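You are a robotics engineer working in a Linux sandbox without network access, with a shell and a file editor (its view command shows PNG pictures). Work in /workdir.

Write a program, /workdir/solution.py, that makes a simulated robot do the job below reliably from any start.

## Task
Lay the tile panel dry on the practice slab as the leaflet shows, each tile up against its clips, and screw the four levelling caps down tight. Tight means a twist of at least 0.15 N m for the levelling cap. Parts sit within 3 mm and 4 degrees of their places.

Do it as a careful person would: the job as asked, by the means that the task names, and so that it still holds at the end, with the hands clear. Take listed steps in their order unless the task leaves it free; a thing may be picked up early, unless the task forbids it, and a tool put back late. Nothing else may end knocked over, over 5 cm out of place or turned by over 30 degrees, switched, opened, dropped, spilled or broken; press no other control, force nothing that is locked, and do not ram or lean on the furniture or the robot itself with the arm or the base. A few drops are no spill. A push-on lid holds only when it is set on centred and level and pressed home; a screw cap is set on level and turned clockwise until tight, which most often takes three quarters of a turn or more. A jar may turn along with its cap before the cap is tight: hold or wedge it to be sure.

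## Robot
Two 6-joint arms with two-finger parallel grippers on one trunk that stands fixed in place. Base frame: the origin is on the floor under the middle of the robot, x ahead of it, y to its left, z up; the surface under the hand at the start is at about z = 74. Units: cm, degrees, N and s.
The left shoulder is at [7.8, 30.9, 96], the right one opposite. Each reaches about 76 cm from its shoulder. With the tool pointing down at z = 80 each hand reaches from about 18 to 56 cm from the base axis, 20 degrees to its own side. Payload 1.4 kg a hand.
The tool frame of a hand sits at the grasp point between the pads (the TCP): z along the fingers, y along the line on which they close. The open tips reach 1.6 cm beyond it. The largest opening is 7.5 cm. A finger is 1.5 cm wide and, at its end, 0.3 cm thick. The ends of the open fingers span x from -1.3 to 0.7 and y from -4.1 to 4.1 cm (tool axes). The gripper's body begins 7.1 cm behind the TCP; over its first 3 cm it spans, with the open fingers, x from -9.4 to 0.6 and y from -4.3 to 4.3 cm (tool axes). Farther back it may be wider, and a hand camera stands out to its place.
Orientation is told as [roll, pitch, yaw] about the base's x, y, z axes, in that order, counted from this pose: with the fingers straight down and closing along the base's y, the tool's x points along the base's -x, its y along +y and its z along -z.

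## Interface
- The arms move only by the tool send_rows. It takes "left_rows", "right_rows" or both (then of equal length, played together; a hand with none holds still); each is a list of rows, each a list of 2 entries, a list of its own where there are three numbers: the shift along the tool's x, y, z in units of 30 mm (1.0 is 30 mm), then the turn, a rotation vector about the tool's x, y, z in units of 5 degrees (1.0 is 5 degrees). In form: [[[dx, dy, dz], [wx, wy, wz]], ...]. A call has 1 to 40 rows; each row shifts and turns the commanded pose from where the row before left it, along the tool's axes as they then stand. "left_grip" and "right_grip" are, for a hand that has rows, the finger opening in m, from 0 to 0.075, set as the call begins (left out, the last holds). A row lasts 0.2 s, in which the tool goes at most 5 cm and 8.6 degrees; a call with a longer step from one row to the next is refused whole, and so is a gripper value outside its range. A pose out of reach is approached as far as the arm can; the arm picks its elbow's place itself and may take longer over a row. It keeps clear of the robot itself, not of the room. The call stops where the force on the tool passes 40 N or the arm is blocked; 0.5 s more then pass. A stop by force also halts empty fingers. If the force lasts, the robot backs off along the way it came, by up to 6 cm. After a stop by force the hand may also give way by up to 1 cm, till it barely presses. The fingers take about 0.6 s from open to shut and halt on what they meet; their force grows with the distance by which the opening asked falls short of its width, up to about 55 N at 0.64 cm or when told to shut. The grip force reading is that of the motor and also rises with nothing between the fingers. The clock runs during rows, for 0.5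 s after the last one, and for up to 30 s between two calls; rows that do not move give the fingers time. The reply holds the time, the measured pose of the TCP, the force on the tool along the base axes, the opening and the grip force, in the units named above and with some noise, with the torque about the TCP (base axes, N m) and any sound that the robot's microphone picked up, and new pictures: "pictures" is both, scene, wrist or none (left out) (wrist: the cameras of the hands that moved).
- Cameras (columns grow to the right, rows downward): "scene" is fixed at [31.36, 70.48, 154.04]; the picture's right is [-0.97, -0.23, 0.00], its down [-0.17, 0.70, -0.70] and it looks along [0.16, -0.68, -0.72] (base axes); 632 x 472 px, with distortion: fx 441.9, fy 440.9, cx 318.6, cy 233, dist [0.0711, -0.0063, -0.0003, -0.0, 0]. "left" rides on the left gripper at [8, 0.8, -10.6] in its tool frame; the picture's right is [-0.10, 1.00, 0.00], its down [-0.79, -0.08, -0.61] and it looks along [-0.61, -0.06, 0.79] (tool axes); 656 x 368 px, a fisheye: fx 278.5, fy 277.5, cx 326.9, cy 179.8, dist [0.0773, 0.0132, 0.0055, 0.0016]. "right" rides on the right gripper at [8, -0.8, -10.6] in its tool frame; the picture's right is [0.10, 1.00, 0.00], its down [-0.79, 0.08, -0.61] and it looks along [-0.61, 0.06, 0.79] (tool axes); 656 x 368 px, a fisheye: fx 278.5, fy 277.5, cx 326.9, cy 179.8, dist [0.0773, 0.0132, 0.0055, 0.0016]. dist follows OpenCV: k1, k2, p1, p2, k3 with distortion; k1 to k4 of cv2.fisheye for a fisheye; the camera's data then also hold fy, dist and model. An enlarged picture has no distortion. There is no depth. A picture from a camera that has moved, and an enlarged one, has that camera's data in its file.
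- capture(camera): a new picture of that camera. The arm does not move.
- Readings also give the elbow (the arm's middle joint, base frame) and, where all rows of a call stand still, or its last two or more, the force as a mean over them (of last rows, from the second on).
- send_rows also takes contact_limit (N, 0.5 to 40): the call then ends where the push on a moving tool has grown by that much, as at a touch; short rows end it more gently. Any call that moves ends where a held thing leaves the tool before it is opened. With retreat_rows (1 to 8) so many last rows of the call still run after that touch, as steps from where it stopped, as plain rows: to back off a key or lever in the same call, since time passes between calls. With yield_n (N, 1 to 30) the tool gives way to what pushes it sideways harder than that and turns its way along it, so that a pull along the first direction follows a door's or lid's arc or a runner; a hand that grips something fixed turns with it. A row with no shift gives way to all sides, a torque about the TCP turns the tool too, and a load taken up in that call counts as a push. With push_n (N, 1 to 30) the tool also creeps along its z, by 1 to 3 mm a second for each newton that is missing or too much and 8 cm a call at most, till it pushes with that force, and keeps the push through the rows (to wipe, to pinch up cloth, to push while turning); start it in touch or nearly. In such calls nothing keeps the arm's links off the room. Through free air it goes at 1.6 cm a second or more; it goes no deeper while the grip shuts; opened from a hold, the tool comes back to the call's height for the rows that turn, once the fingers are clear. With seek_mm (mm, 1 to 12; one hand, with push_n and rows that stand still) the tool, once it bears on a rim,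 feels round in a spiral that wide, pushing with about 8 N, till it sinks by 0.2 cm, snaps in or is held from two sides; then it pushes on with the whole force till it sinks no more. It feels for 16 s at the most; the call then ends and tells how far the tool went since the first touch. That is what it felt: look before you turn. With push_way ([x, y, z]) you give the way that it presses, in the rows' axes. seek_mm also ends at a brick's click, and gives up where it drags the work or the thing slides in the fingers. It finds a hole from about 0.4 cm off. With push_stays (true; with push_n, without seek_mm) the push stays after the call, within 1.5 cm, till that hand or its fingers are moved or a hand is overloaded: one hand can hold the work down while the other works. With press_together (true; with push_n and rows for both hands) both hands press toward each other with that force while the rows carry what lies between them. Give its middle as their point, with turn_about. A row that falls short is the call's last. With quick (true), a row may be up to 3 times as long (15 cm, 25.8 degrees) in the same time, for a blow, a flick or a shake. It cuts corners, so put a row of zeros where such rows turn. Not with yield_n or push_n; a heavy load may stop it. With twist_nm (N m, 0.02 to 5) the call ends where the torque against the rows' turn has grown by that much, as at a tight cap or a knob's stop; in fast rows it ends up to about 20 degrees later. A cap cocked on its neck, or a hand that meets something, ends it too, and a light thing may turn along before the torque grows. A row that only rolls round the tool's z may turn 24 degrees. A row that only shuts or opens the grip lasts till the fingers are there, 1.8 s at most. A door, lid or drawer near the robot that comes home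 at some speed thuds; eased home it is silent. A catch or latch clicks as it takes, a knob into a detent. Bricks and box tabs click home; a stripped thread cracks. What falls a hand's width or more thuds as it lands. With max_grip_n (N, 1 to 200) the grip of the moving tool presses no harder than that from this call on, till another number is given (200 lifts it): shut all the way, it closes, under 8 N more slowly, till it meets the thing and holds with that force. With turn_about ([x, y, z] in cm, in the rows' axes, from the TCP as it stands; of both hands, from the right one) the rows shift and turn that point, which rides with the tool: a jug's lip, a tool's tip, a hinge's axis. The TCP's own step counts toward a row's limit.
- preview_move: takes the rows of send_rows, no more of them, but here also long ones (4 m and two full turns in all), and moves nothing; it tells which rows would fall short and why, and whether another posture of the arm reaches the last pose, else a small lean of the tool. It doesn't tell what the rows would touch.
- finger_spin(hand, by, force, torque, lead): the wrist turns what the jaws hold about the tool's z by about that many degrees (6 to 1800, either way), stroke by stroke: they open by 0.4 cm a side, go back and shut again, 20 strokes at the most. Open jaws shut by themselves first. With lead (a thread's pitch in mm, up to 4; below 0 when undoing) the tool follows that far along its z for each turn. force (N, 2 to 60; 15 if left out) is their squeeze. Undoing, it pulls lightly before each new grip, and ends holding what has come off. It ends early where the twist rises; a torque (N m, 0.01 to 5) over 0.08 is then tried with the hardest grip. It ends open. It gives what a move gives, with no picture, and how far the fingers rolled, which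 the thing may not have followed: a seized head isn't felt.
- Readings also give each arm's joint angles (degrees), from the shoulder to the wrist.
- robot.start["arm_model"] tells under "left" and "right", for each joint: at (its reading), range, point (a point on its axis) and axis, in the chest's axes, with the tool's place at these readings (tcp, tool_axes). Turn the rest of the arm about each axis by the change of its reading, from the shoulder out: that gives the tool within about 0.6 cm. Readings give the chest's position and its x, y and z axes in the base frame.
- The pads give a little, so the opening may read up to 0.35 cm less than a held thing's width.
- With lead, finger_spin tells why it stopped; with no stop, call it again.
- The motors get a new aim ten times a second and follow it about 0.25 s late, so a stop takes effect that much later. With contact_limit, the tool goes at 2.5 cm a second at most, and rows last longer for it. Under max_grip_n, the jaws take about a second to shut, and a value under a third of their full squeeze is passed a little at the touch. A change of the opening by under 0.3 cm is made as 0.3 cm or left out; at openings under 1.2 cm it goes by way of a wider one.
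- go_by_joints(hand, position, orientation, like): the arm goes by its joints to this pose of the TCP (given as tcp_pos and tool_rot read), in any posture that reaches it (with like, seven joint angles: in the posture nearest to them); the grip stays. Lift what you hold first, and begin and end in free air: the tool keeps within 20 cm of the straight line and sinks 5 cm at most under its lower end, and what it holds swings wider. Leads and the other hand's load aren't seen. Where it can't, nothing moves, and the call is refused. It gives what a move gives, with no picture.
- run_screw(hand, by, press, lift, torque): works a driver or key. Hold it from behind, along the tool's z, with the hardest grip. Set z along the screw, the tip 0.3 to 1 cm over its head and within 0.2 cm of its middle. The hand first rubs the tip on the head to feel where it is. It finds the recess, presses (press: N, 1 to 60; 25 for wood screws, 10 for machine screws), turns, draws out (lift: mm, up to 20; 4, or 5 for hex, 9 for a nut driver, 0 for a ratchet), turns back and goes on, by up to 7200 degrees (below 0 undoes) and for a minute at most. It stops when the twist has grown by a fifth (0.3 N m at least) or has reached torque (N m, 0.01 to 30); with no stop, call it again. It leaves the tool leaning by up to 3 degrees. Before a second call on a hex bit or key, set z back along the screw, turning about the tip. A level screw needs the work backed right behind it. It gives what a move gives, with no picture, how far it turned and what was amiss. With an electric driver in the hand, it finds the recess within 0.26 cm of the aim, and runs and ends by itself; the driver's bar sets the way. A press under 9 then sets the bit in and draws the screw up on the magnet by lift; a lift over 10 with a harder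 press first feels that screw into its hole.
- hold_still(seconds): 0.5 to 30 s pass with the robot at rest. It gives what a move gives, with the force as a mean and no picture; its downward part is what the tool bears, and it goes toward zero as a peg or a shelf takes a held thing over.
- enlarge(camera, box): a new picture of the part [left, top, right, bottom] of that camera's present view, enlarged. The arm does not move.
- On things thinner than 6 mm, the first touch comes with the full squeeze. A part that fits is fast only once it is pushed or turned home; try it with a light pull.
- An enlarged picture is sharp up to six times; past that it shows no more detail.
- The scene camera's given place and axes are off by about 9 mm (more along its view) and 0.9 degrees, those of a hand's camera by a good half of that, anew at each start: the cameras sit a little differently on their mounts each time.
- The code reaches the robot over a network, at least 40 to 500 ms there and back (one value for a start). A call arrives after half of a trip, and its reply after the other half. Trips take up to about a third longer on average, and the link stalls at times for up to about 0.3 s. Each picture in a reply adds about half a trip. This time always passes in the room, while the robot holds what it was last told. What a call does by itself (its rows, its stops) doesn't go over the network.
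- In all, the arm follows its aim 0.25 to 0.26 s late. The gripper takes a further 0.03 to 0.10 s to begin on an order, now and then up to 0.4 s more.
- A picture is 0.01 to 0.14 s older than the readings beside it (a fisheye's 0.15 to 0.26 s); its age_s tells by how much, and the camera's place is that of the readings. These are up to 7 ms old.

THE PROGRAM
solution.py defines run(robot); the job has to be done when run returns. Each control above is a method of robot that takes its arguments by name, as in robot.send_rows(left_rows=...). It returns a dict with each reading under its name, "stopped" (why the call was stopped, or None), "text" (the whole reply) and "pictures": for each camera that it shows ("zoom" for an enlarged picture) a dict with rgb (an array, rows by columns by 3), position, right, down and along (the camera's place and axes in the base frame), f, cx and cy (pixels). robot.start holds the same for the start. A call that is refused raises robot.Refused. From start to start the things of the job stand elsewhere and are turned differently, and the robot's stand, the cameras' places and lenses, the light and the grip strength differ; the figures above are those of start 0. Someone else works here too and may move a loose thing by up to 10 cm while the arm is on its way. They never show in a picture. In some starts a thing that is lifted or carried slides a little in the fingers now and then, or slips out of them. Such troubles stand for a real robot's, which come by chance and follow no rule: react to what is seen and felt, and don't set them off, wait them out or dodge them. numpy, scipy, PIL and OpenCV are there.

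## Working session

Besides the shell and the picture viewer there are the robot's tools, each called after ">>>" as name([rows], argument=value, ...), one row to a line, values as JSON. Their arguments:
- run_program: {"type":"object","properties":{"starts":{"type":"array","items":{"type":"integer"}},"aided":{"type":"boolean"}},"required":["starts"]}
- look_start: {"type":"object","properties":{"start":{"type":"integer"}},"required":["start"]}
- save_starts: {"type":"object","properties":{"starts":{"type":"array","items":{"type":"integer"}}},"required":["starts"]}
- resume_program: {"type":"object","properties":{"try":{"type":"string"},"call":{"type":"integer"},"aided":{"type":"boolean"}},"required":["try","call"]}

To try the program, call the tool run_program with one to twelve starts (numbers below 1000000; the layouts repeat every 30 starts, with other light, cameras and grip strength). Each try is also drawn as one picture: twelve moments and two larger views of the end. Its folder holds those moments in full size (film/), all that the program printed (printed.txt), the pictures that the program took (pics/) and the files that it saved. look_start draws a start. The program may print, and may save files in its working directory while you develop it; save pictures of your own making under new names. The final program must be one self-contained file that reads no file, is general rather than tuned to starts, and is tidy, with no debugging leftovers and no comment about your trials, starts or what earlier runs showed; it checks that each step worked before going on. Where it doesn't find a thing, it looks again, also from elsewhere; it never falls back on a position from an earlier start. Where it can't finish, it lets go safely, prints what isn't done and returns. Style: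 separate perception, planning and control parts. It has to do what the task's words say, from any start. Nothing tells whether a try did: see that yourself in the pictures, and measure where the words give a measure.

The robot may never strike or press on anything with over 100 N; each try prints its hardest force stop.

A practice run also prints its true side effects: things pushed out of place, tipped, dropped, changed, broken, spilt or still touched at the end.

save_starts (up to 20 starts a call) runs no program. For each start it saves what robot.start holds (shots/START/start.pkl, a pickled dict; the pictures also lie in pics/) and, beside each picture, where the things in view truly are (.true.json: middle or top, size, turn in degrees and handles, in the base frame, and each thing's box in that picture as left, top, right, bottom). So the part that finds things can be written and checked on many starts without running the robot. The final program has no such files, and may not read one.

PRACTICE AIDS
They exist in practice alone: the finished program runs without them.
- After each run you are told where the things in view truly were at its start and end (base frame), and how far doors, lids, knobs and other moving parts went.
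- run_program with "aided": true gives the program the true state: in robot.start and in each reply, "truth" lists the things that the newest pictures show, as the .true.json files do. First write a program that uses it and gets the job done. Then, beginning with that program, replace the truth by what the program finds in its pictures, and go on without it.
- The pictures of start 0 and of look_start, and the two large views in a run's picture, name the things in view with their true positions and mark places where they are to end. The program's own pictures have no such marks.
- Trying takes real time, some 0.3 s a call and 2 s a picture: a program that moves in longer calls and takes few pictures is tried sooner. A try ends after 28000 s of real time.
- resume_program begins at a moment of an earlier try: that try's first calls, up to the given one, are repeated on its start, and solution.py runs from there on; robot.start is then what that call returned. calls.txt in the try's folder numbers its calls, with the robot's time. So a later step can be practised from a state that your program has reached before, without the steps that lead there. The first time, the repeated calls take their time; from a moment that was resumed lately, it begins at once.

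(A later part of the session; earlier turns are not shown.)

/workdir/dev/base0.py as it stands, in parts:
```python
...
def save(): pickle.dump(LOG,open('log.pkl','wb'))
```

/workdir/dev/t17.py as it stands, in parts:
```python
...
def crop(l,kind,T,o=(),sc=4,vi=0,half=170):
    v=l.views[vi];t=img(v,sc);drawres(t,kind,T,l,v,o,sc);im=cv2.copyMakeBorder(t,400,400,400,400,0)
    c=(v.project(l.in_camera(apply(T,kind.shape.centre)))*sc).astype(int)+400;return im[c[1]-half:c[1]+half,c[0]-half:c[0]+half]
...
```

View /workdir/runs/028_start281/film.png

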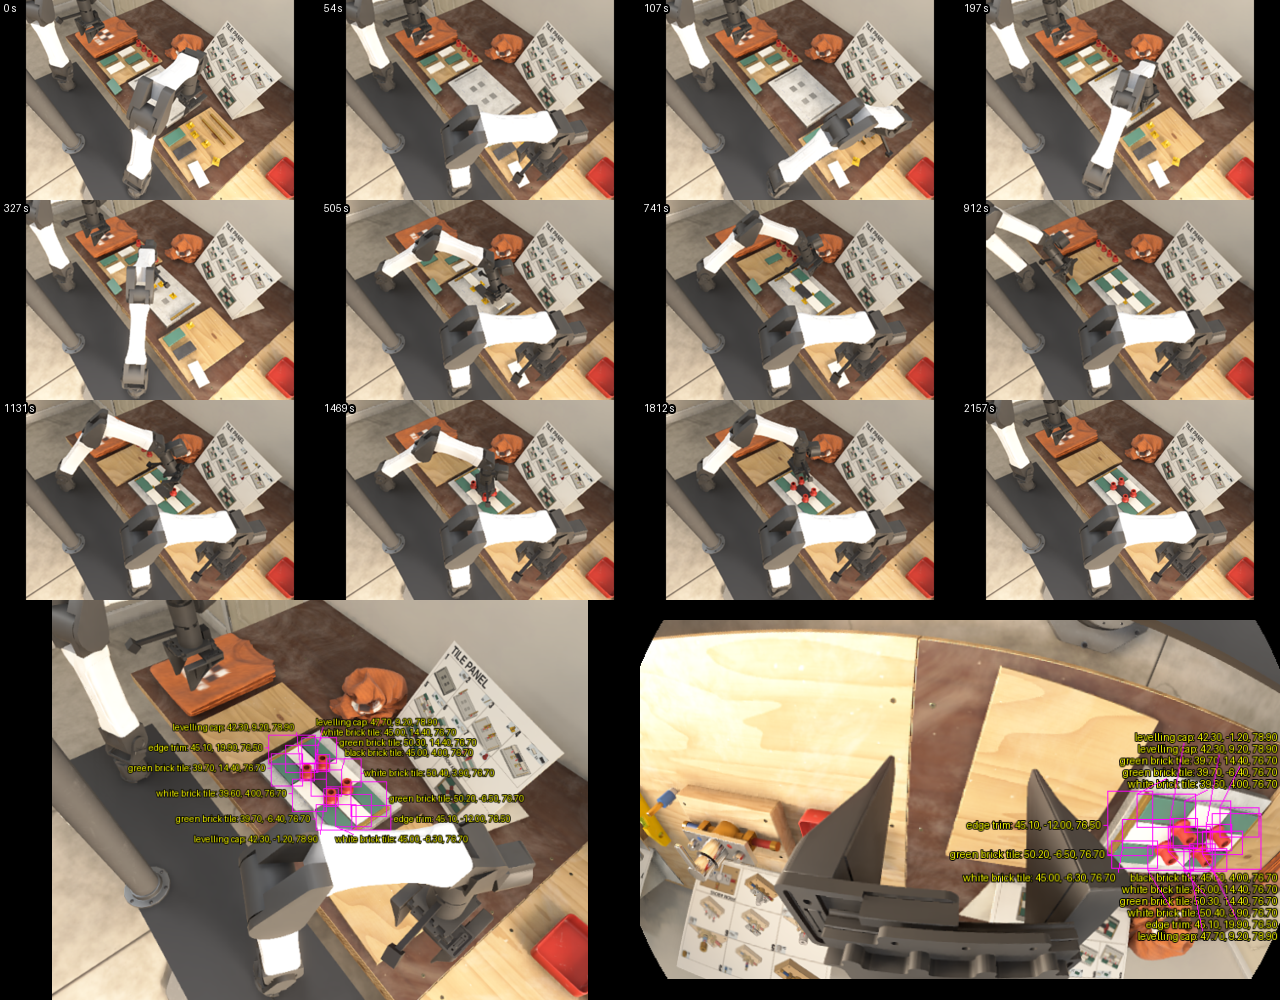

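View /workdir/runs/028_start291/film.png

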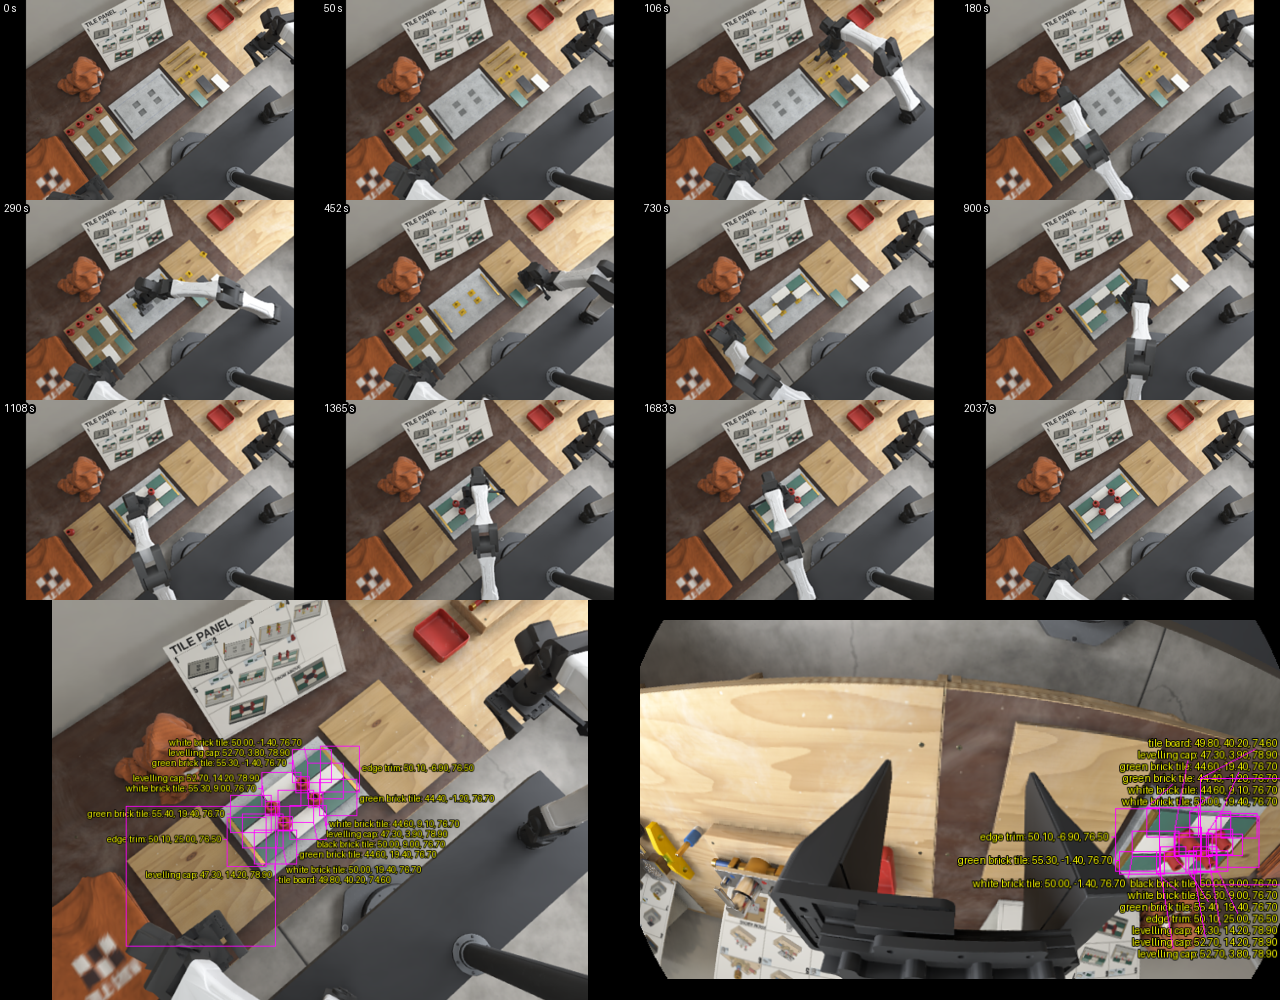

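```bash
cd /workdir; python3 -c "
from PIL import Image
a=[Image.open(f'runs/028_start{s}/film.png').convert('RGB') for s in (286,294)]
o=Image.new('RGB',(1280,800))
for i,m in enumerate(a): o.paste(m.crop((0,600,1280,1000)),(0,400*i))
o.save('/tmp/two.png')"; cat dev/src/90_job*
```

```text
# =============================================================================
# The job
# =============================================================================

MOST_TRIES, MOST_ROUNDS = 16, 4
PUSH_OPENING, HIGHEST_TIGHT_CAP, FALL_RANGE = 6.8, 0.65, 13.0


def tightening_order(cap):
    """A turning cap drags the tiles under it along. Of the two caps on an outer row's
    middle tile, the one that drags it toward its clips comes first."""
    x, y = cap.pose[:2, 3]
    return x, -x * y


class Job:
    """Works through the leaflet's steps, and goes back to whatever is found out of its place."""

    def __init__(self, robot):
        self.hands, self.refused = Hands(robot), robot.Refused
        self.scene, self.steps = self.hands.scene, leaflet_steps()
        self.places = [place for step in self.steps for place in step]
        self.caps = sorted(self.steps[-1], key=tightening_order)

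    def attempt(self, action, *arguments, times=1):
        """Carries out an action. Where the robot stops or refuses it, or a fit breaks down,
        the hands are lifted clear before the next time."""
        for _ in range(times):
            try:
                return action(*arguments)
            except (Stopped, self.refused, np.linalg.LinAlgError):
                print(f"#{REC.n} STOPPED in {action.__name__}:", __import__("sys").exc_info()[1])  # DEV
                self.hands.recover()
        return None

    def get_ready(self, arm):
        if not self.hands.find_slab(arm):
            return False
        self.hands.calibrate(arm)
        self.hands.survey(arm)
        return True

    def loose(self, kind):
        """The loose parts of a kind; if one of them lies on the slab, that one."""
        parts = [part for part in self.scene.parts if part.kind is kind and not part.placed]
        return [part for part in parts if over_slab(part.centre)] or parts

    def route_to(self, place):
        parts = [self.hands.held] if self.hands.held else self.loose(place.kind)
        return best_route(self.hands.arms, parts, self.scene, place) if parts else None

    def next_place(self):
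        """The open place of the earliest step; of several, the one that is begun or else the hardest to serve."""
        for step in self.steps:
            places = [place for place in step if place.part is None]
            if places:
                begun = [place for place in places if place.tries]
                return begun[0] if begun else max(places, key=lambda place: getattr(self.route_to(place), "cost", 0))
        return None

    def find_missing(self):
        """Looks for the parts that are not where they were, and checks what they may have fallen on.
        What is lost from sight on the way is looked for when it is needed."""
        while self.scene.missing and self.hands.held is None:
            *others, part = self.scene.missing
            print(f"#{REC.n} looking for", part.kind.name, part.centre)  # DEV
            point = np.array([*part.centre[:2], 0.0])
            self.hands.search_round(point, part.kind)
            self.scene.missing = others
            self.review([place for place in self.places if norm(place.pose[:3, 3] - point) < FALL_RANGE])

    def carry(self, route, tries=3):
        """Takes a part along one leg of a route; with no tries at its place, aside.
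        Gives the put, or None if that has not worked."""
        hands = self.hands
        if hands.held is None:
            pick = hands.approach(route)
            if pick is None:
                print(f"#{REC.n} {route.place.name}: no pick after the approach", route.part in self.scene.parts)  # DEV
                return None
            print(f"#{REC.n} {route.place.name}: {pick.arm.hand} {desc(pick.tool)} cost {route.cost:.1f} lean {lean_of(route.part.pose):.0f}")  # DEV
            if not hands.take(route.part, pick):
                return None
            hands.measure_grip(pick.arm)
        return hands.set_down(route, hands.busy[0], tries)

    def push_home(self, place, part, sits):
        """Pushes a tile up to its clips if there is a gap. Gives whether it was pushed.
        Tight caps are loosened for that only if the gap is wide or the tile does not sit."""
        gap, clamps = place.gap(part), [cap for cap in self.caps if cap.tight and cap.borders(place)]
        if gap < (LARGEST_CLAMPED_GAP if sits and clamps else LARGEST_GAP):
            return False
        for cap in clamps:
            self.loosen(cap)
        point = place.pose[:3, 3] + place.outward * (2.5 + gap) - Y_AXIS * np.sign(place.pose[1, 3])
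        push = plan_push(self.hands.arms, Terrain(self.scene.parts), point, -place.outward, PUSH_OPENING, (0.3, 0.95))
        print(f"  #{REC.n} push {gap:.2f}", push and (push.arm.hand, desc(push.tool), round(push.cost, 1)))  # DEV
        if push is not None:
            self.hands.push(push, gap)
            part.pose = place.pose
        return push is not None

    def confirm(self, place, part, from_here=False):
        """Checks that a part sits in its place, and pushes it there if that is all it lacks."""
        sits = self.hands.inspect(place, part, from_here)
        for _ in range(2):
            if sits is None or not self.push_home(place, part, sits):
                break
            sits = self.hands.inspect(place, part, True)
        place.part, part.placed, place.faulty = part if sits else None, bool(sits), False
        if not sits:
            place.rejections, place.disturbed, place.tight = place.rejections + 1, True, False
        if not sits: print(f"#{REC.n} NOT SEATED", place.name, sits)  # DEV
        if sits is None:
            self.scene.lose(part)

    def is_clamped(self, place, part):
        """Whether a part lies about at its place, where it is screwed on or has a cap over it."""
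        error = place.error(part)
        if place.kind is CAP:
            return norm(error[:2]) < 1 and error[2] < THREAD_LENGTH - 0.35
        return norm(error[:2]) < 2 and any(cap.part and cap.borders(place) for cap in self.caps)

    def put_aside(self, parts, place):
        """Carries the first of some loose parts that can be taken to a spare spot, clear of a place and of the
        others that are filled before its own. Gives whether there is such a part."""
        open_places = [other for other in self.places if other.part is None]
        for part in parts:
            own = [other for other in open_places if other.kind is part.kind]
            if own and not any(self.is_clamped(other, part) for other in own):
                needed = [place] + open_places[:open_places.index(own[0])]
                route = Siding(self.hands.arms, part, own[0], self.scene, needed)
                if part is self.hands.held or route.pick() is not None:
                    print(f"#{REC.n} put aside", part.kind.name, part.centre, "for", place.name)  # DEV
                    self.carry(route, 0)
                    return True
        return False

    def clear(self, place, part):
        """Moves a loose part away that would keep another one from a place. Gives whether there is one to move."""
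        return self.put_aside([other for other in self.scene.loose_but(part) if place.is_blocked_at(other.skin)], place)

    def get_at(self, place, part):
        """Deals with a part that can't be taken: looks at it again or, every other time, clears the way to it."""
        print(f"#{REC.n} no pick for", place.name, part.centre, lean_of(part.pose), part.credit)  # DEV
        near = [other for other in self.scene.loose_but(part) if other.distance(part.skin).min() < 1.5]
        if place.tries % 2 == 0 and not self.is_clamped(place, part) and self.put_aside(near, place):
            return
        if norm(place.error(part)[:3]) > 2:
            self.scene.lose(part)
        elif place.rejections < 4:
            self.confirm(place, part)
        else:
            place.part, place.faulty, part.placed = part, True, True

    def serve(self, place):
        """One try at a place."""
        held = self.hands.held
        if held is not None and held.kind is not place.kind:
            self.put_aside([held], place)
        elif (route := self.route_to(place)) is None:
            print(f"#{REC.n} no part for", place.name)  # DEV
            if not self.hands.search_round(place.pose[:3, 3], place.kind):
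                place.tries += MOST_TRIES // 3
        elif held is None and place.admits(route.part):
            self.confirm(place, route.part)
        elif held is None and self.clear(place, route.part):
            return
        elif held is None and (self.is_clamped(place, route.part) or route.pick() is None):
            self.get_at(place, route.part)
        elif (put := self.carry(route)) is not None and put.is_final:
            self.confirm(place, route.part, True)

    def is_hemmed_in(self, place):
        """A clip under a tile, and a tile between two others, can't move and hardly shows."""
        tiles = sum(other.kind.sort == "tile" and other.borders(place) for other in self.places if other.part)
        return tiles >= {"clip": 1, "tile": 2}.get(place.kind.sort, math.inf)

    def review(self, places):
        """Checks that parts still sit in their places."""
        for place in sorted(places, key=lambda place: place.pose[1, 3] * -self.hands.busy[0].side):
            if place.part is not None and not self.is_hemmed_in(place):
                print(f"#{REC.n} review", place.name)  # DEV
                self.attempt(self.confirm, place, place.part, times=3)

    def lay(self):
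        """Fills the open places. Gives whether it has filled them all."""
        while True:
            self.attempt(self.find_missing, times=3)
            place = self.next_place()
            if place is None or place.tries >= MOST_TRIES:
                return place is None
            REC.checkpoint(self)  # DEV
            place.tries += 1
            self.attempt(self.serve, place)
            if place.disturbed and self.hands.held is None and (place.part is not None or place.tries % 3 == 0):
                place.disturbed = False
                self.review([other for other in self.places if other.borders(place)])

    def stroke_for(self, cap):
        return plan_stroke(self.hands.arms, self.scene.parts, cap.pose[:3, 3])

    def loosen(self, cap):
        if (stroke := self.stroke_for(cap)) is not None:
            print(f"#{REC.n} loosen", cap.name)  # DEV
            cap.tight = False
            self.hands.unscrew(stroke, cap.part)

    def tighten(self, cap):
        """Screws a cap tight and checks that it is down on the tiles.
        One that has jammed higher up, as a look from elsewhere bears out, is freed."""
        if (stroke := self.stroke_for(cap)) is None:
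            return
        print(f"#{REC.n} tighten {cap.name}: {stroke.arm.hand} {stroke.angle} {desc(stroke.tool)} cost {stroke.cost:.1f} h {stroke.height_of(cap.part):.2f}")  # DEV
        tight = self.attempt(self.hands.screw, stroke, cap.part)
        for from_here in (True, False):
            self.confirm(cap, cap.part, from_here)
            cap.tight = bool(tight and cap.part)
            if not cap.tight or stroke.height_of(cap.part) < HIGHEST_TIGHT_CAP:
                return
        self.loosen(cap)

    def tighten_all(self):
        for cap in self.caps * 3:
            if cap.part is not None and not cap.tight:
                REC.checkpoint(self)  # DEV
                self.attempt(self.tighten, cap)

    def undone(self):
        return [place for place in self.places if place.part is None or (place.kind is CAP and not place.tight)]

    def work(self):
        """Setting the caps on may jolt the outer tiles and tightening may drag them, so a review follows each."""
        for _ in range(MOST_ROUNDS):
            if not self.undone() or not self.lay():
                break
            REC.checkpoint(self)  # DEV
            self.review([place for place in self.places if place.outward is not None])
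            if self.lay():
                self.tighten_all()
                REC.checkpoint(self)  # DEV
                self.review([place for place in self.places if place.kind is not CAP])

    def finish(self):
        """Empties the hand, tightens any cap that has been left loose, and tells what has not been done."""
        if self.hands.held is not None:
            self.attempt(self.hands.let_go)
        self.tighten_all()
        for arm in list(self.hands.busy):
            self.attempt(self.hands.park, arm, times=3)
        faults = [place.name + (" is not tight" if place.part else " is not in place") for place in self.undone()]
        faults += [place.name + " does not seem to sit well" for place in self.places if place.faulty]
        print("Not done: " + "; ".join(faults) + "." if faults else "The panel is laid and its caps are tight.")


def run(robot):
    job = Job(robot)
    if all(job.attempt(job.get_ready, arm, times=3) for arm in job.hands.arms):
        job.work()
    job.finish()
```

View /tmp/two.png

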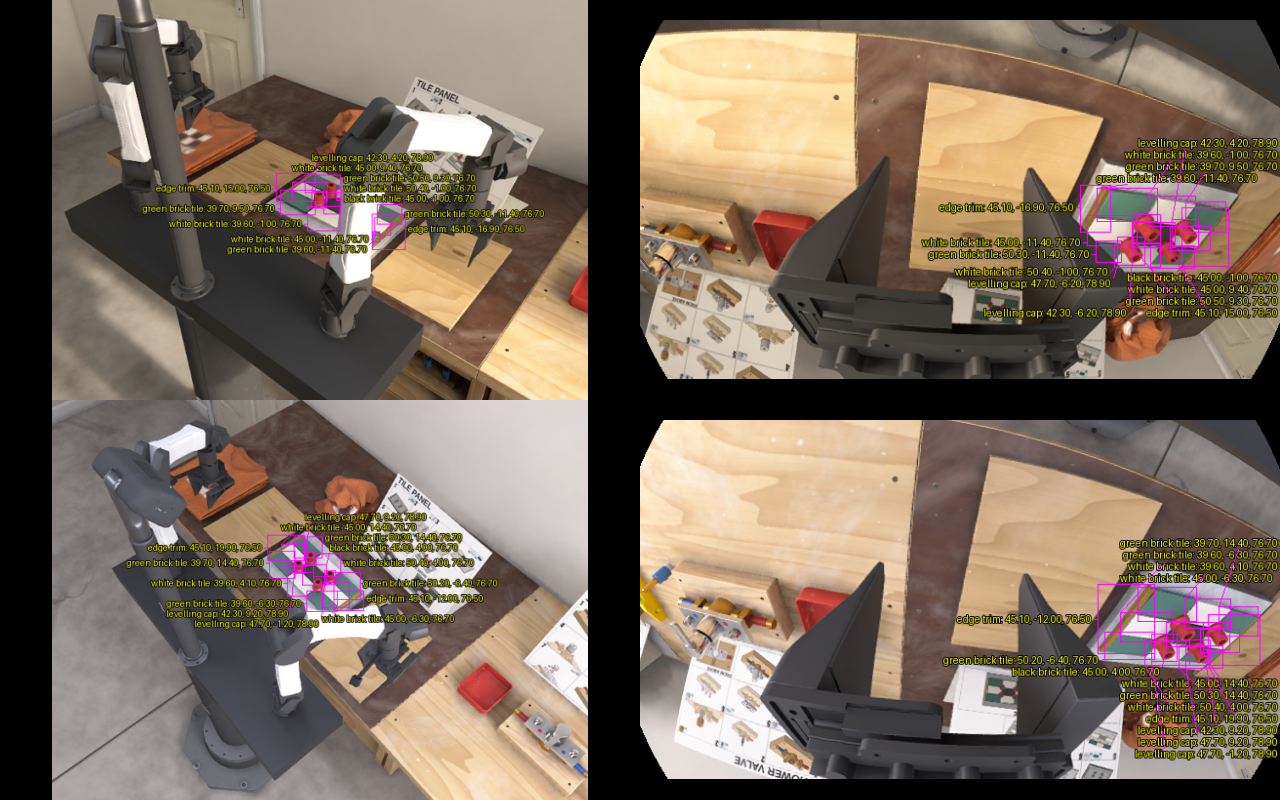

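```bash
cd /workdir/dev; grep -n "LARGEST_GAP\|LARGEST_CLAMPED_GAP" src/*.py; sed -n '/^class Place/,/^def leaflet_steps/p' src/20_things.py; sed -n '/^def leaflet_steps/,$p' src/20_things.py; sed -n '/    def inspect/,/    def [a-z_]*(self.*XXXX/p' src/82_hands.py | head -150
```

```text
src/62_grips.py:185:FINGER_ROOM, ROOM_ROUND_PLACE, LARGEST_GAP, LARGEST_CLAMPED_GAP = 0.7, 1.4, 0.15, 0.35
src/80_skills.py:126:            harmless = place.admits(part) or place.gap(part) > LARGEST_GAP
src/90_job.py:93:        if gap < (LARGEST_CLAMPED_GAP if sits and clamps else LARGEST_GAP):
```

```bash
cd /workdir; tail -130 runs/028_start291/calls.txt | cut -c1-150 | awk 'NR%1==0' | tail -110; ls runs/025_start240 runs/023_start215 2>/dev/null
```

```text
770 1639.2 s send_rows
771 1640.2 s go_by_joints
772 1648.7 s send_rows
773 1655.7 s send_rows
774 1666.5 s send_rows
775 1673.5 s send_rows
776 1683.2 s send_rows
777 1690.2 s send_rows
778 1691.1 s go_by_joints
779 1700.7 s send_rows
780 1707.7 s send_rows
781 1718.5 s send_rows
782 1725.8 s send_rows
783 1734.5 s send_rows
784 1741.8 s send_rows
785 1742.7 s go_by_joints
786 1751.5 s send_rows
787 1758.3 s send_rows
788 1771.4 s send_rows
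789 1773.6 s send_rows
790 1774.6 s go_by_joints
791 1778.6 s send_rows
792 1781.6 s send_rows
793 1782.5 s go_by_joints
794 1783.5 s send_rows
795 1784.4 s send_rows
796 1787.0 s send_rows
797 1788.3 s send_rows
798 1789.3 s send_rows
799 1789.7 s enlarge
800 1792.5 s send_rows
801 1793.5 s send_rows
802 1796.0 s send_rows
803 1797.4 s send_rows
804 1798.3 s go_by_joints
805 1805.2 s send_rows
806 1810.5 s send_rows
807 1817.4 s send_rows
808 1822.7 s send_rows
809 1829.5 s send_rows
810 1834.9 s send_rows
811 1835.9 s go_by_joints
812 1843.1 s send_rows
813 1848.5 s send_rows
814 1855.6 s send_rows
815 1861.0 s send_rows
816 1868.0 s send_rows
817 1873.4 s send_rows
818 1874.3 s go_by_joints
819 1881.1 s send_rows
820 1886.5 s send_rows
821 1893.7 s send_rows
822 1899.1 s send_rows
823 1905.5 s send_rows
824 1910.9 s send_rows
825 1911.8 s go_by_joints
826 1919.0 s send_rows
827 1924.4 s send_rows
828 1935.0 s send_rows
829 1940.5 s send_rows
830 1951.9 s send_rows
831 1953.0 s send_rows
832 1958.0 s send_rows
833 1958.9 s go_by_joints
834 1960.9 s send_rows
835 1961.9 s go_by_joints
836 1965.1 s send_rows
837 1971.5 s send_rows
838 1972.5 s go_by_joints
839 1974.3 s send_rows
840 1979.7 s send_rows
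841 1980.7 s go_by_joints
842 1981.6 s send_rows
843 1982.8 s send_rows
844 1985.3 s send_rows
845 1986.5 s send_rows
846 1987.4 s send_rows
847 1987.8 s enlarge
848 1991.6 s send_rows
849 1992.6 s send_rows
850 1993.0 s enlarge
851 1996.8 s send_rows
852 1997.8 s send_rows
853 1998.2 s enlarge
854 2002.2 s send_rows
855 2003.2 s send_rows
856 2003.5 s enlarge
857 2006.0 s send_rows
858 2006.9 s send_rows
859 2007.3 s enlarge
860 2009.7 s send_rows
861 2010.7 s send_rows
862 2011.1 s enlarge
863 2013.5 s send_rows
864 2014.4 s send_rows
865 2014.8 s enlarge
866 2017.4 s send_rows
867 2018.4 s send_rows
868 2018.7 s enlarge
869 2021.1 s send_rows
870 2022.1 s send_rows
871 2022.5 s enlarge
872 2023.7 s go_by_joints
873 2025.5 s send_rows
874 2026.4 s send_rows
875 2026.8 s enlarge
876 2030.2 s send_rows
877 2031.1 s send_rows
878 2031.5 s enlarge
879 2036.5 s send_rows
runs/023_start215:
calls.txt
film.png
printed.txt
solution.py

runs/025_start240:
calls.txt
film.png
log.txt
printed.txt
rec.pkl
solution.py
```

```bash
cd /workdir/dev; sed -n '178,300p' src/62_grips.py; grep -n "def inspect" src/*.py
```

```text
        return other is not self and norm(other.pose[:2, 3] - self.pose[:2, 3]) < 8


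CORNERS = list(itertools.product((1, -1), repeat=2))
SEATING_LIMITS = {"trim": (0.22, 0.22, 0.2, 8.0, 0.9, 1.5), "clip": (0.17, 0.17, 0.2, 2.4, 2.4, 3.5),
                  "tile": (0.27, 0.38, 0.23, 1.7, 2.6, 3.0), "cap": (0.45, 0.45, 0.4, 10.0, 10.0, 180.0)}
TASK_LIMITS = (0.3, 0.3, 0.3, 4.0, 4.0, 4.0)
FINGER_ROOM, ROOM_ROUND_PLACE, LARGEST_GAP, LARGEST_CLAMPED_GAP = 0.7, 1.4, 0.15, 0.35


def trim_place(x, y):
    """A trim comes in from the outer side of its groove, where no tile can be in its way."""
    rest = flat_pose((x, y, -GROOVE_DEPTH))
    steps = [((1.3, 15), (0.35, 0.28)), ((1.3, 15), (0, 0.28)), ((0, 15), (0, 0.28)),
             ((0, 14), (0, 0)), ((0, 3), (0, 0))]
    ways = [edge_first(rest, (7.85, 0.5), corner, steps, 2.0) for corner in CORNERS if corner[1] * y < 0]
    return Place(f"the edge trim at y = {y:.0f}", TRIM, rest, ways)


def clip_place(x, y):
    rest = flat_pose((x, y, -POCKET_DEPTH))
    ways = [edge_first(rest, (1.5, 1.8), corner, [(leans, (0.36, 0.36)), (leans, (0, 0))], 2.0, (max(leans) - 6) / 15)
            for corner in CORNERS for leans in ((6, 6), (13, 6), (6, 13))]
    return Place(f"the clip at x = {x:.0f}, y = {y:.0f}", CLIP, rest, ways)


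def tile_place(kind, row, column):
    """Tiles of the middle row go down between the clips' straps, hardly short, or a corner would catch on one.
    The others are set down a little farther out, where a finger has room, and are then pushed up to their clips.
    A tile whose inner edge is raised has no guide to slide against."""
    rest = flat_pose((row * ROW_PITCH, column * TILE_PITCH, 0.0))
    start, ends = shifted(rest, X_AXIS * row * FINGER_ROOM), [-column] if column else (1, -1)
    rolls = [(1, 0)] + [(side, roll) for side in (1, -1) for roll in ((7, 14, 20) if row else (6,))]
    ways, short = [], 0.33 if row else 0.06
    for end, (side, roll) in itertools.product(ends, rolls):
        unguided = side == row and roll > 0
        if unguided:
            steps = [((roll, 0), (0, 0.04))] * 3
        else:
            steps = [((roll, 7), (0, short)), ((roll, 7), (0, 0)), ((roll, 0.5), (0, 0))]
        ways.append(edge_first(start, (2.5, 5.0), (side, end), steps, 2.2 if row else 3.6, roll / 12 + 0.3 * unguided))
    name = f"the {kind.name} in the {('near', 'middle', 'far')[row + 1]} row at y = {rest[1, 3]:.0f}"
    return Place(name, kind, shifted(rest, -X_AXIS * row * 0.05), ways, X_AXIS * row if row else None)


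def cap_place(x, y):
    """A cap is set on its thread and given a first turn."""
    rest = flat_pose((x, y, TILE_THICKNESS))
    top = rest[:3, 3] + UP * THREAD_LENGTH
    stages = [Stage(flat_pose(top, yaw), top, np.zeros(3)) for yaw in (0, -50)]
    return Place(f"the cap at x = {x:.0f}, y = {y:.0f}", CAP, rest, [Way(stages, 1.5, stages[-1].pose, binds=True)])


def leaflet_steps():
    """The places of each step, in the leaflet's order."""
    rows = (0, (WHITE, BLACK, WHITE)), (1, (GREEN, WHITE, GREEN)), (-1, (GREEN, WHITE, GREEN))
    return [[trim_place(*groove) for groove in GROOVES], [clip_place(*pocket) for pocket in POCKETS],
            *([tile_place(kind, row, column) for kind, column in zip(kinds, (1, 0, -1))] for row, kinds in rows),
            [cap_place(*pocket) for pocket in POCKETS]]
src/80_skills.py:111:    def inspect(self, place, part, from_here=False):
```

```bash
cd /workdir/dev; cat src/80_skills.py
```

```text
# =============================================================================
# Control: looking about
# =============================================================================

PARKING = (28.0, 42.0, 96.0)
FIRST_VIEWS = [((36, 12, 97), -20, 10), ((34, 22, 104), -30, 25), ((36, 4, 102), 0, 20), ((40, 26, 98), -55, 10)]
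SLAB_VIEWS = [(24, -30, 10, 0), (20, -85, 0, 12), (22, 45, 15, -10), (19, 0, 28, 0)]
BOARD_VIEWS = [(6, 26, 10), (6, 38, 10), (-13, 38, 0), (-13, 26, 0)]
CLOSE_VIEWS = [(-80, 0), (0, 0), (-45, 15), (40, 10)]


class Lookout:
    """Both arms, one at a time, and the scene that they keep in view. held is the part in the
    busy arm's hand and grip tells how it sits there; taken tells how it sat when it was taken, or last slid."""

    def __init__(self, robot):
        self.arms = [Arm(robot, hand) for hand in ("left", "right")]
        self.scene = Scene()
        self.busy = list(self.arms)
        self.held = self.grip = self.taken = None

    def _move(self, arm, posture, opening=None):
        points = [finger_points(*sorted((round(arm.opening, 1), round(opening or arm.opening, 1)))), HAND_BODY]
        if self.held is not None:
            shape = self.held.kind.shape
            points.append(apply(inverse(self.grip.tool), np.r_[shape.corners, shape.points]))
        terrain = Terrain(self.scene.others(self.held))
        way = passage(arm.calibration, terrain, arm.posture, posture, np.concatenate(points))
        arm.travel(way, [2.5] + [3.0 if self.held else 4.0] * (len(way) - 3) + [1.2, 1.2], opening)

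    def park(self, arm):
        self._move(arm, arm.linkage.joints(pose(np.multiply(PARKING, (1, arm.side, 1)), tool_rotation(0))))
        self.busy.remove(arm)

    def use(self, arm):
        for other in [other for other in self.busy if other is not arm]:
            self.park(other)
        if arm not in self.busy:
            arm.take_aim()
        self.busy = [arm]

    def travel(self, arm, tool, opening=None):
        self.use(arm)
        if self.held is None:
            arm.cancel_drift(20)
        self._move(arm, arm.calibration.joints(tool), opening)

    def look(self, arm, closely=None):
        """Takes pictures, and corrects the arm's calibration if the slab shows in them."""
        look = arm.look(closely)
        if self.held is not None:
            self.held.pose = look.tool @ inverse(self.grip.tool)
        before = look.tool  # DEV
        look.anchored = arm.eye.learn_from_slab(look, self.scene.parts)
        REC.note(tag="look", hand=arm.hand, eye=look.eye, tool=look.tool, pred=before, ok=look.anchored, fit=arm.eye.last and (arm.eye.last.agreement, arm.eye.last.seen), grey=arm.eye.grey, w=look.opening, nv=len(look.views), parts=[(p.kind.name, p.pose, p.placed) for p in self.scene.parts])  # DEV
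        return look

    def view(self, arm, point, distance, yaw, tilt, roll=0.0, closely=None):
        """A look at a point, or None where the arm can't get one."""
        tool = viewpoint(arm.calibration, np.array(point, float), distance, yaw, tilt, roll)
        if tool is None:
            return None
        self.travel(arm, tool, WIDEST_OPENING)
        return self.look(arm, closely)

    def find_slab(self, arm):
        self.use(arm)
        for position, yaw, tilt in FIRST_VIEWS:
            if arm.eye.knows_slab:
                break
            tool = pose(np.multiply(position, (1, arm.side, 1)), tool_rotation(yaw * arm.side, tilt))
            self._move(arm, arm.linkage.joints(tool), WIDEST_OPENING)
            arm.eye.find_slab(arm.picture(), arm.joints, arm.slack, arm.opening)
        return arm.eye.knows_slab

    def calibrate(self, arm):
        """Learns the arm's errors from looks at the slab and at its own fingers."""
        fingers_seen = 0
        for distance, yaw, tilt, roll in SLAB_VIEWS:
            look = self.view(arm, (0, 3 * arm.side, 0), distance, yaw * arm.side, tilt, roll * arm.side)
            if look is not None and fingers_seen < 2:
                arm.enlarge(look, apply(look.tool, [(0, 4.5, 1.5), (0, -4.5, -2)]))
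                fingers_seen += arm.eye.learn_from_fingers(look)

    def survey(self, arm):
        for x, y, tilt in BOARD_VIEWS:
            look = self.view(arm, (x, y * arm.side, BOARD_Z), 30, 0, tilt)
            if look is not None:
                self.scene.update(look)

    def nearest_arm(self, point):
        """The arm whose shoulder is nearest to a point; the busy one is kept unless it is much farther."""
        return min(self.arms, key=lambda arm: norm(arm.calibration.shoulder - point) - 8 * (arm in self.busy))

    def search_round(self, point, kind):
        """Looks for what is lacking of a kind: first round a point, then all over the bench.
        The longer that takes, the less sure a find has to be."""
        spots = [np.array((x, y, BOARD_Z)) for x in (-14, 0, 14) for y in range(-45, 46, 15)]
        spots.sort(key=lambda spot: norm(spot - point))
        for count, (spot, yaw) in enumerate([(point, 0), (point, 40), (point, -40)] + [(spot, 0) for spot in spots]):
            if kind not in self.scene.lacking(0.9 - 0.04 * count):
                break
            look = self.view(self.nearest_arm(spot), spot, 26, yaw, 10)
            if look is not None:
                self.scene.update(look, kind)
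            print(f"   #{REC.n} search", [(p.centre.round(1).tolist(), round(p.credit, 2)) for p in self.scene.parts if p.kind is kind and not p.placed])  # DEV
        return kind not in self.scene.lacking()

    def inspect(self, place, part, from_here=False):
        """Looks at a part from one side after another till it is plain whether it sits in a place.
        Gives None if it does not show; one that sat there before is taken to do so unless it plainly doesn't."""
        guess, level, looks, credits = part.pose, place.levelled(part), [], []
        for yaw, tilt in [(None, None)] * from_here + CLOSE_VIEWS:
            corners = apply(part.pose, part.kind.shape.corners)
            arm = self.busy[0] if yaw is None else self.nearest_arm(part.centre)
            look = self.look(arm, corners) if yaw is None else self.view(
                arm, part.centre, 15 + part.kind.shape.radius / 2, yaw * arm.side, tilt, closely=corners)
            if look is None or not look.anchored:
                print(f"   #{REC.n} inspect", yaw, "no look" if look is None else "not anchored")  # DEV
                continue
            looks.append(look)
            credits = self.scene.refine(part, guess, level, looks)
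            print(f"   #{REC.n} inspect", yaw, np.array(credits), place.error(part), "sd", np.sqrt(np.diag(part.spread)), place.admits(part), place.is_plain(part)); REC.note(tag="rest", kind=part.kind.name, pose=part.pose, place=place.pose)  # DEV
            harmless = place.admits(part) or place.gap(part) > LARGEST_GAP
            well_seen = sum(credits) > (1.0 if part.kind is TRIM else 0.75)
            if well_seen and place.is_plain(part) and (harmless or len(credits) > 2):
                break
        if credits and (harmless or place.is_plain(part) or not part.placed):
            part.credit = max(credits)
            return place.admits(part)
        part.pose = guess
        gone = 2 * sum(self.scene.is_gone(part, look) for look in looks) > len(looks)
        return True if part.placed and not gone else None
```

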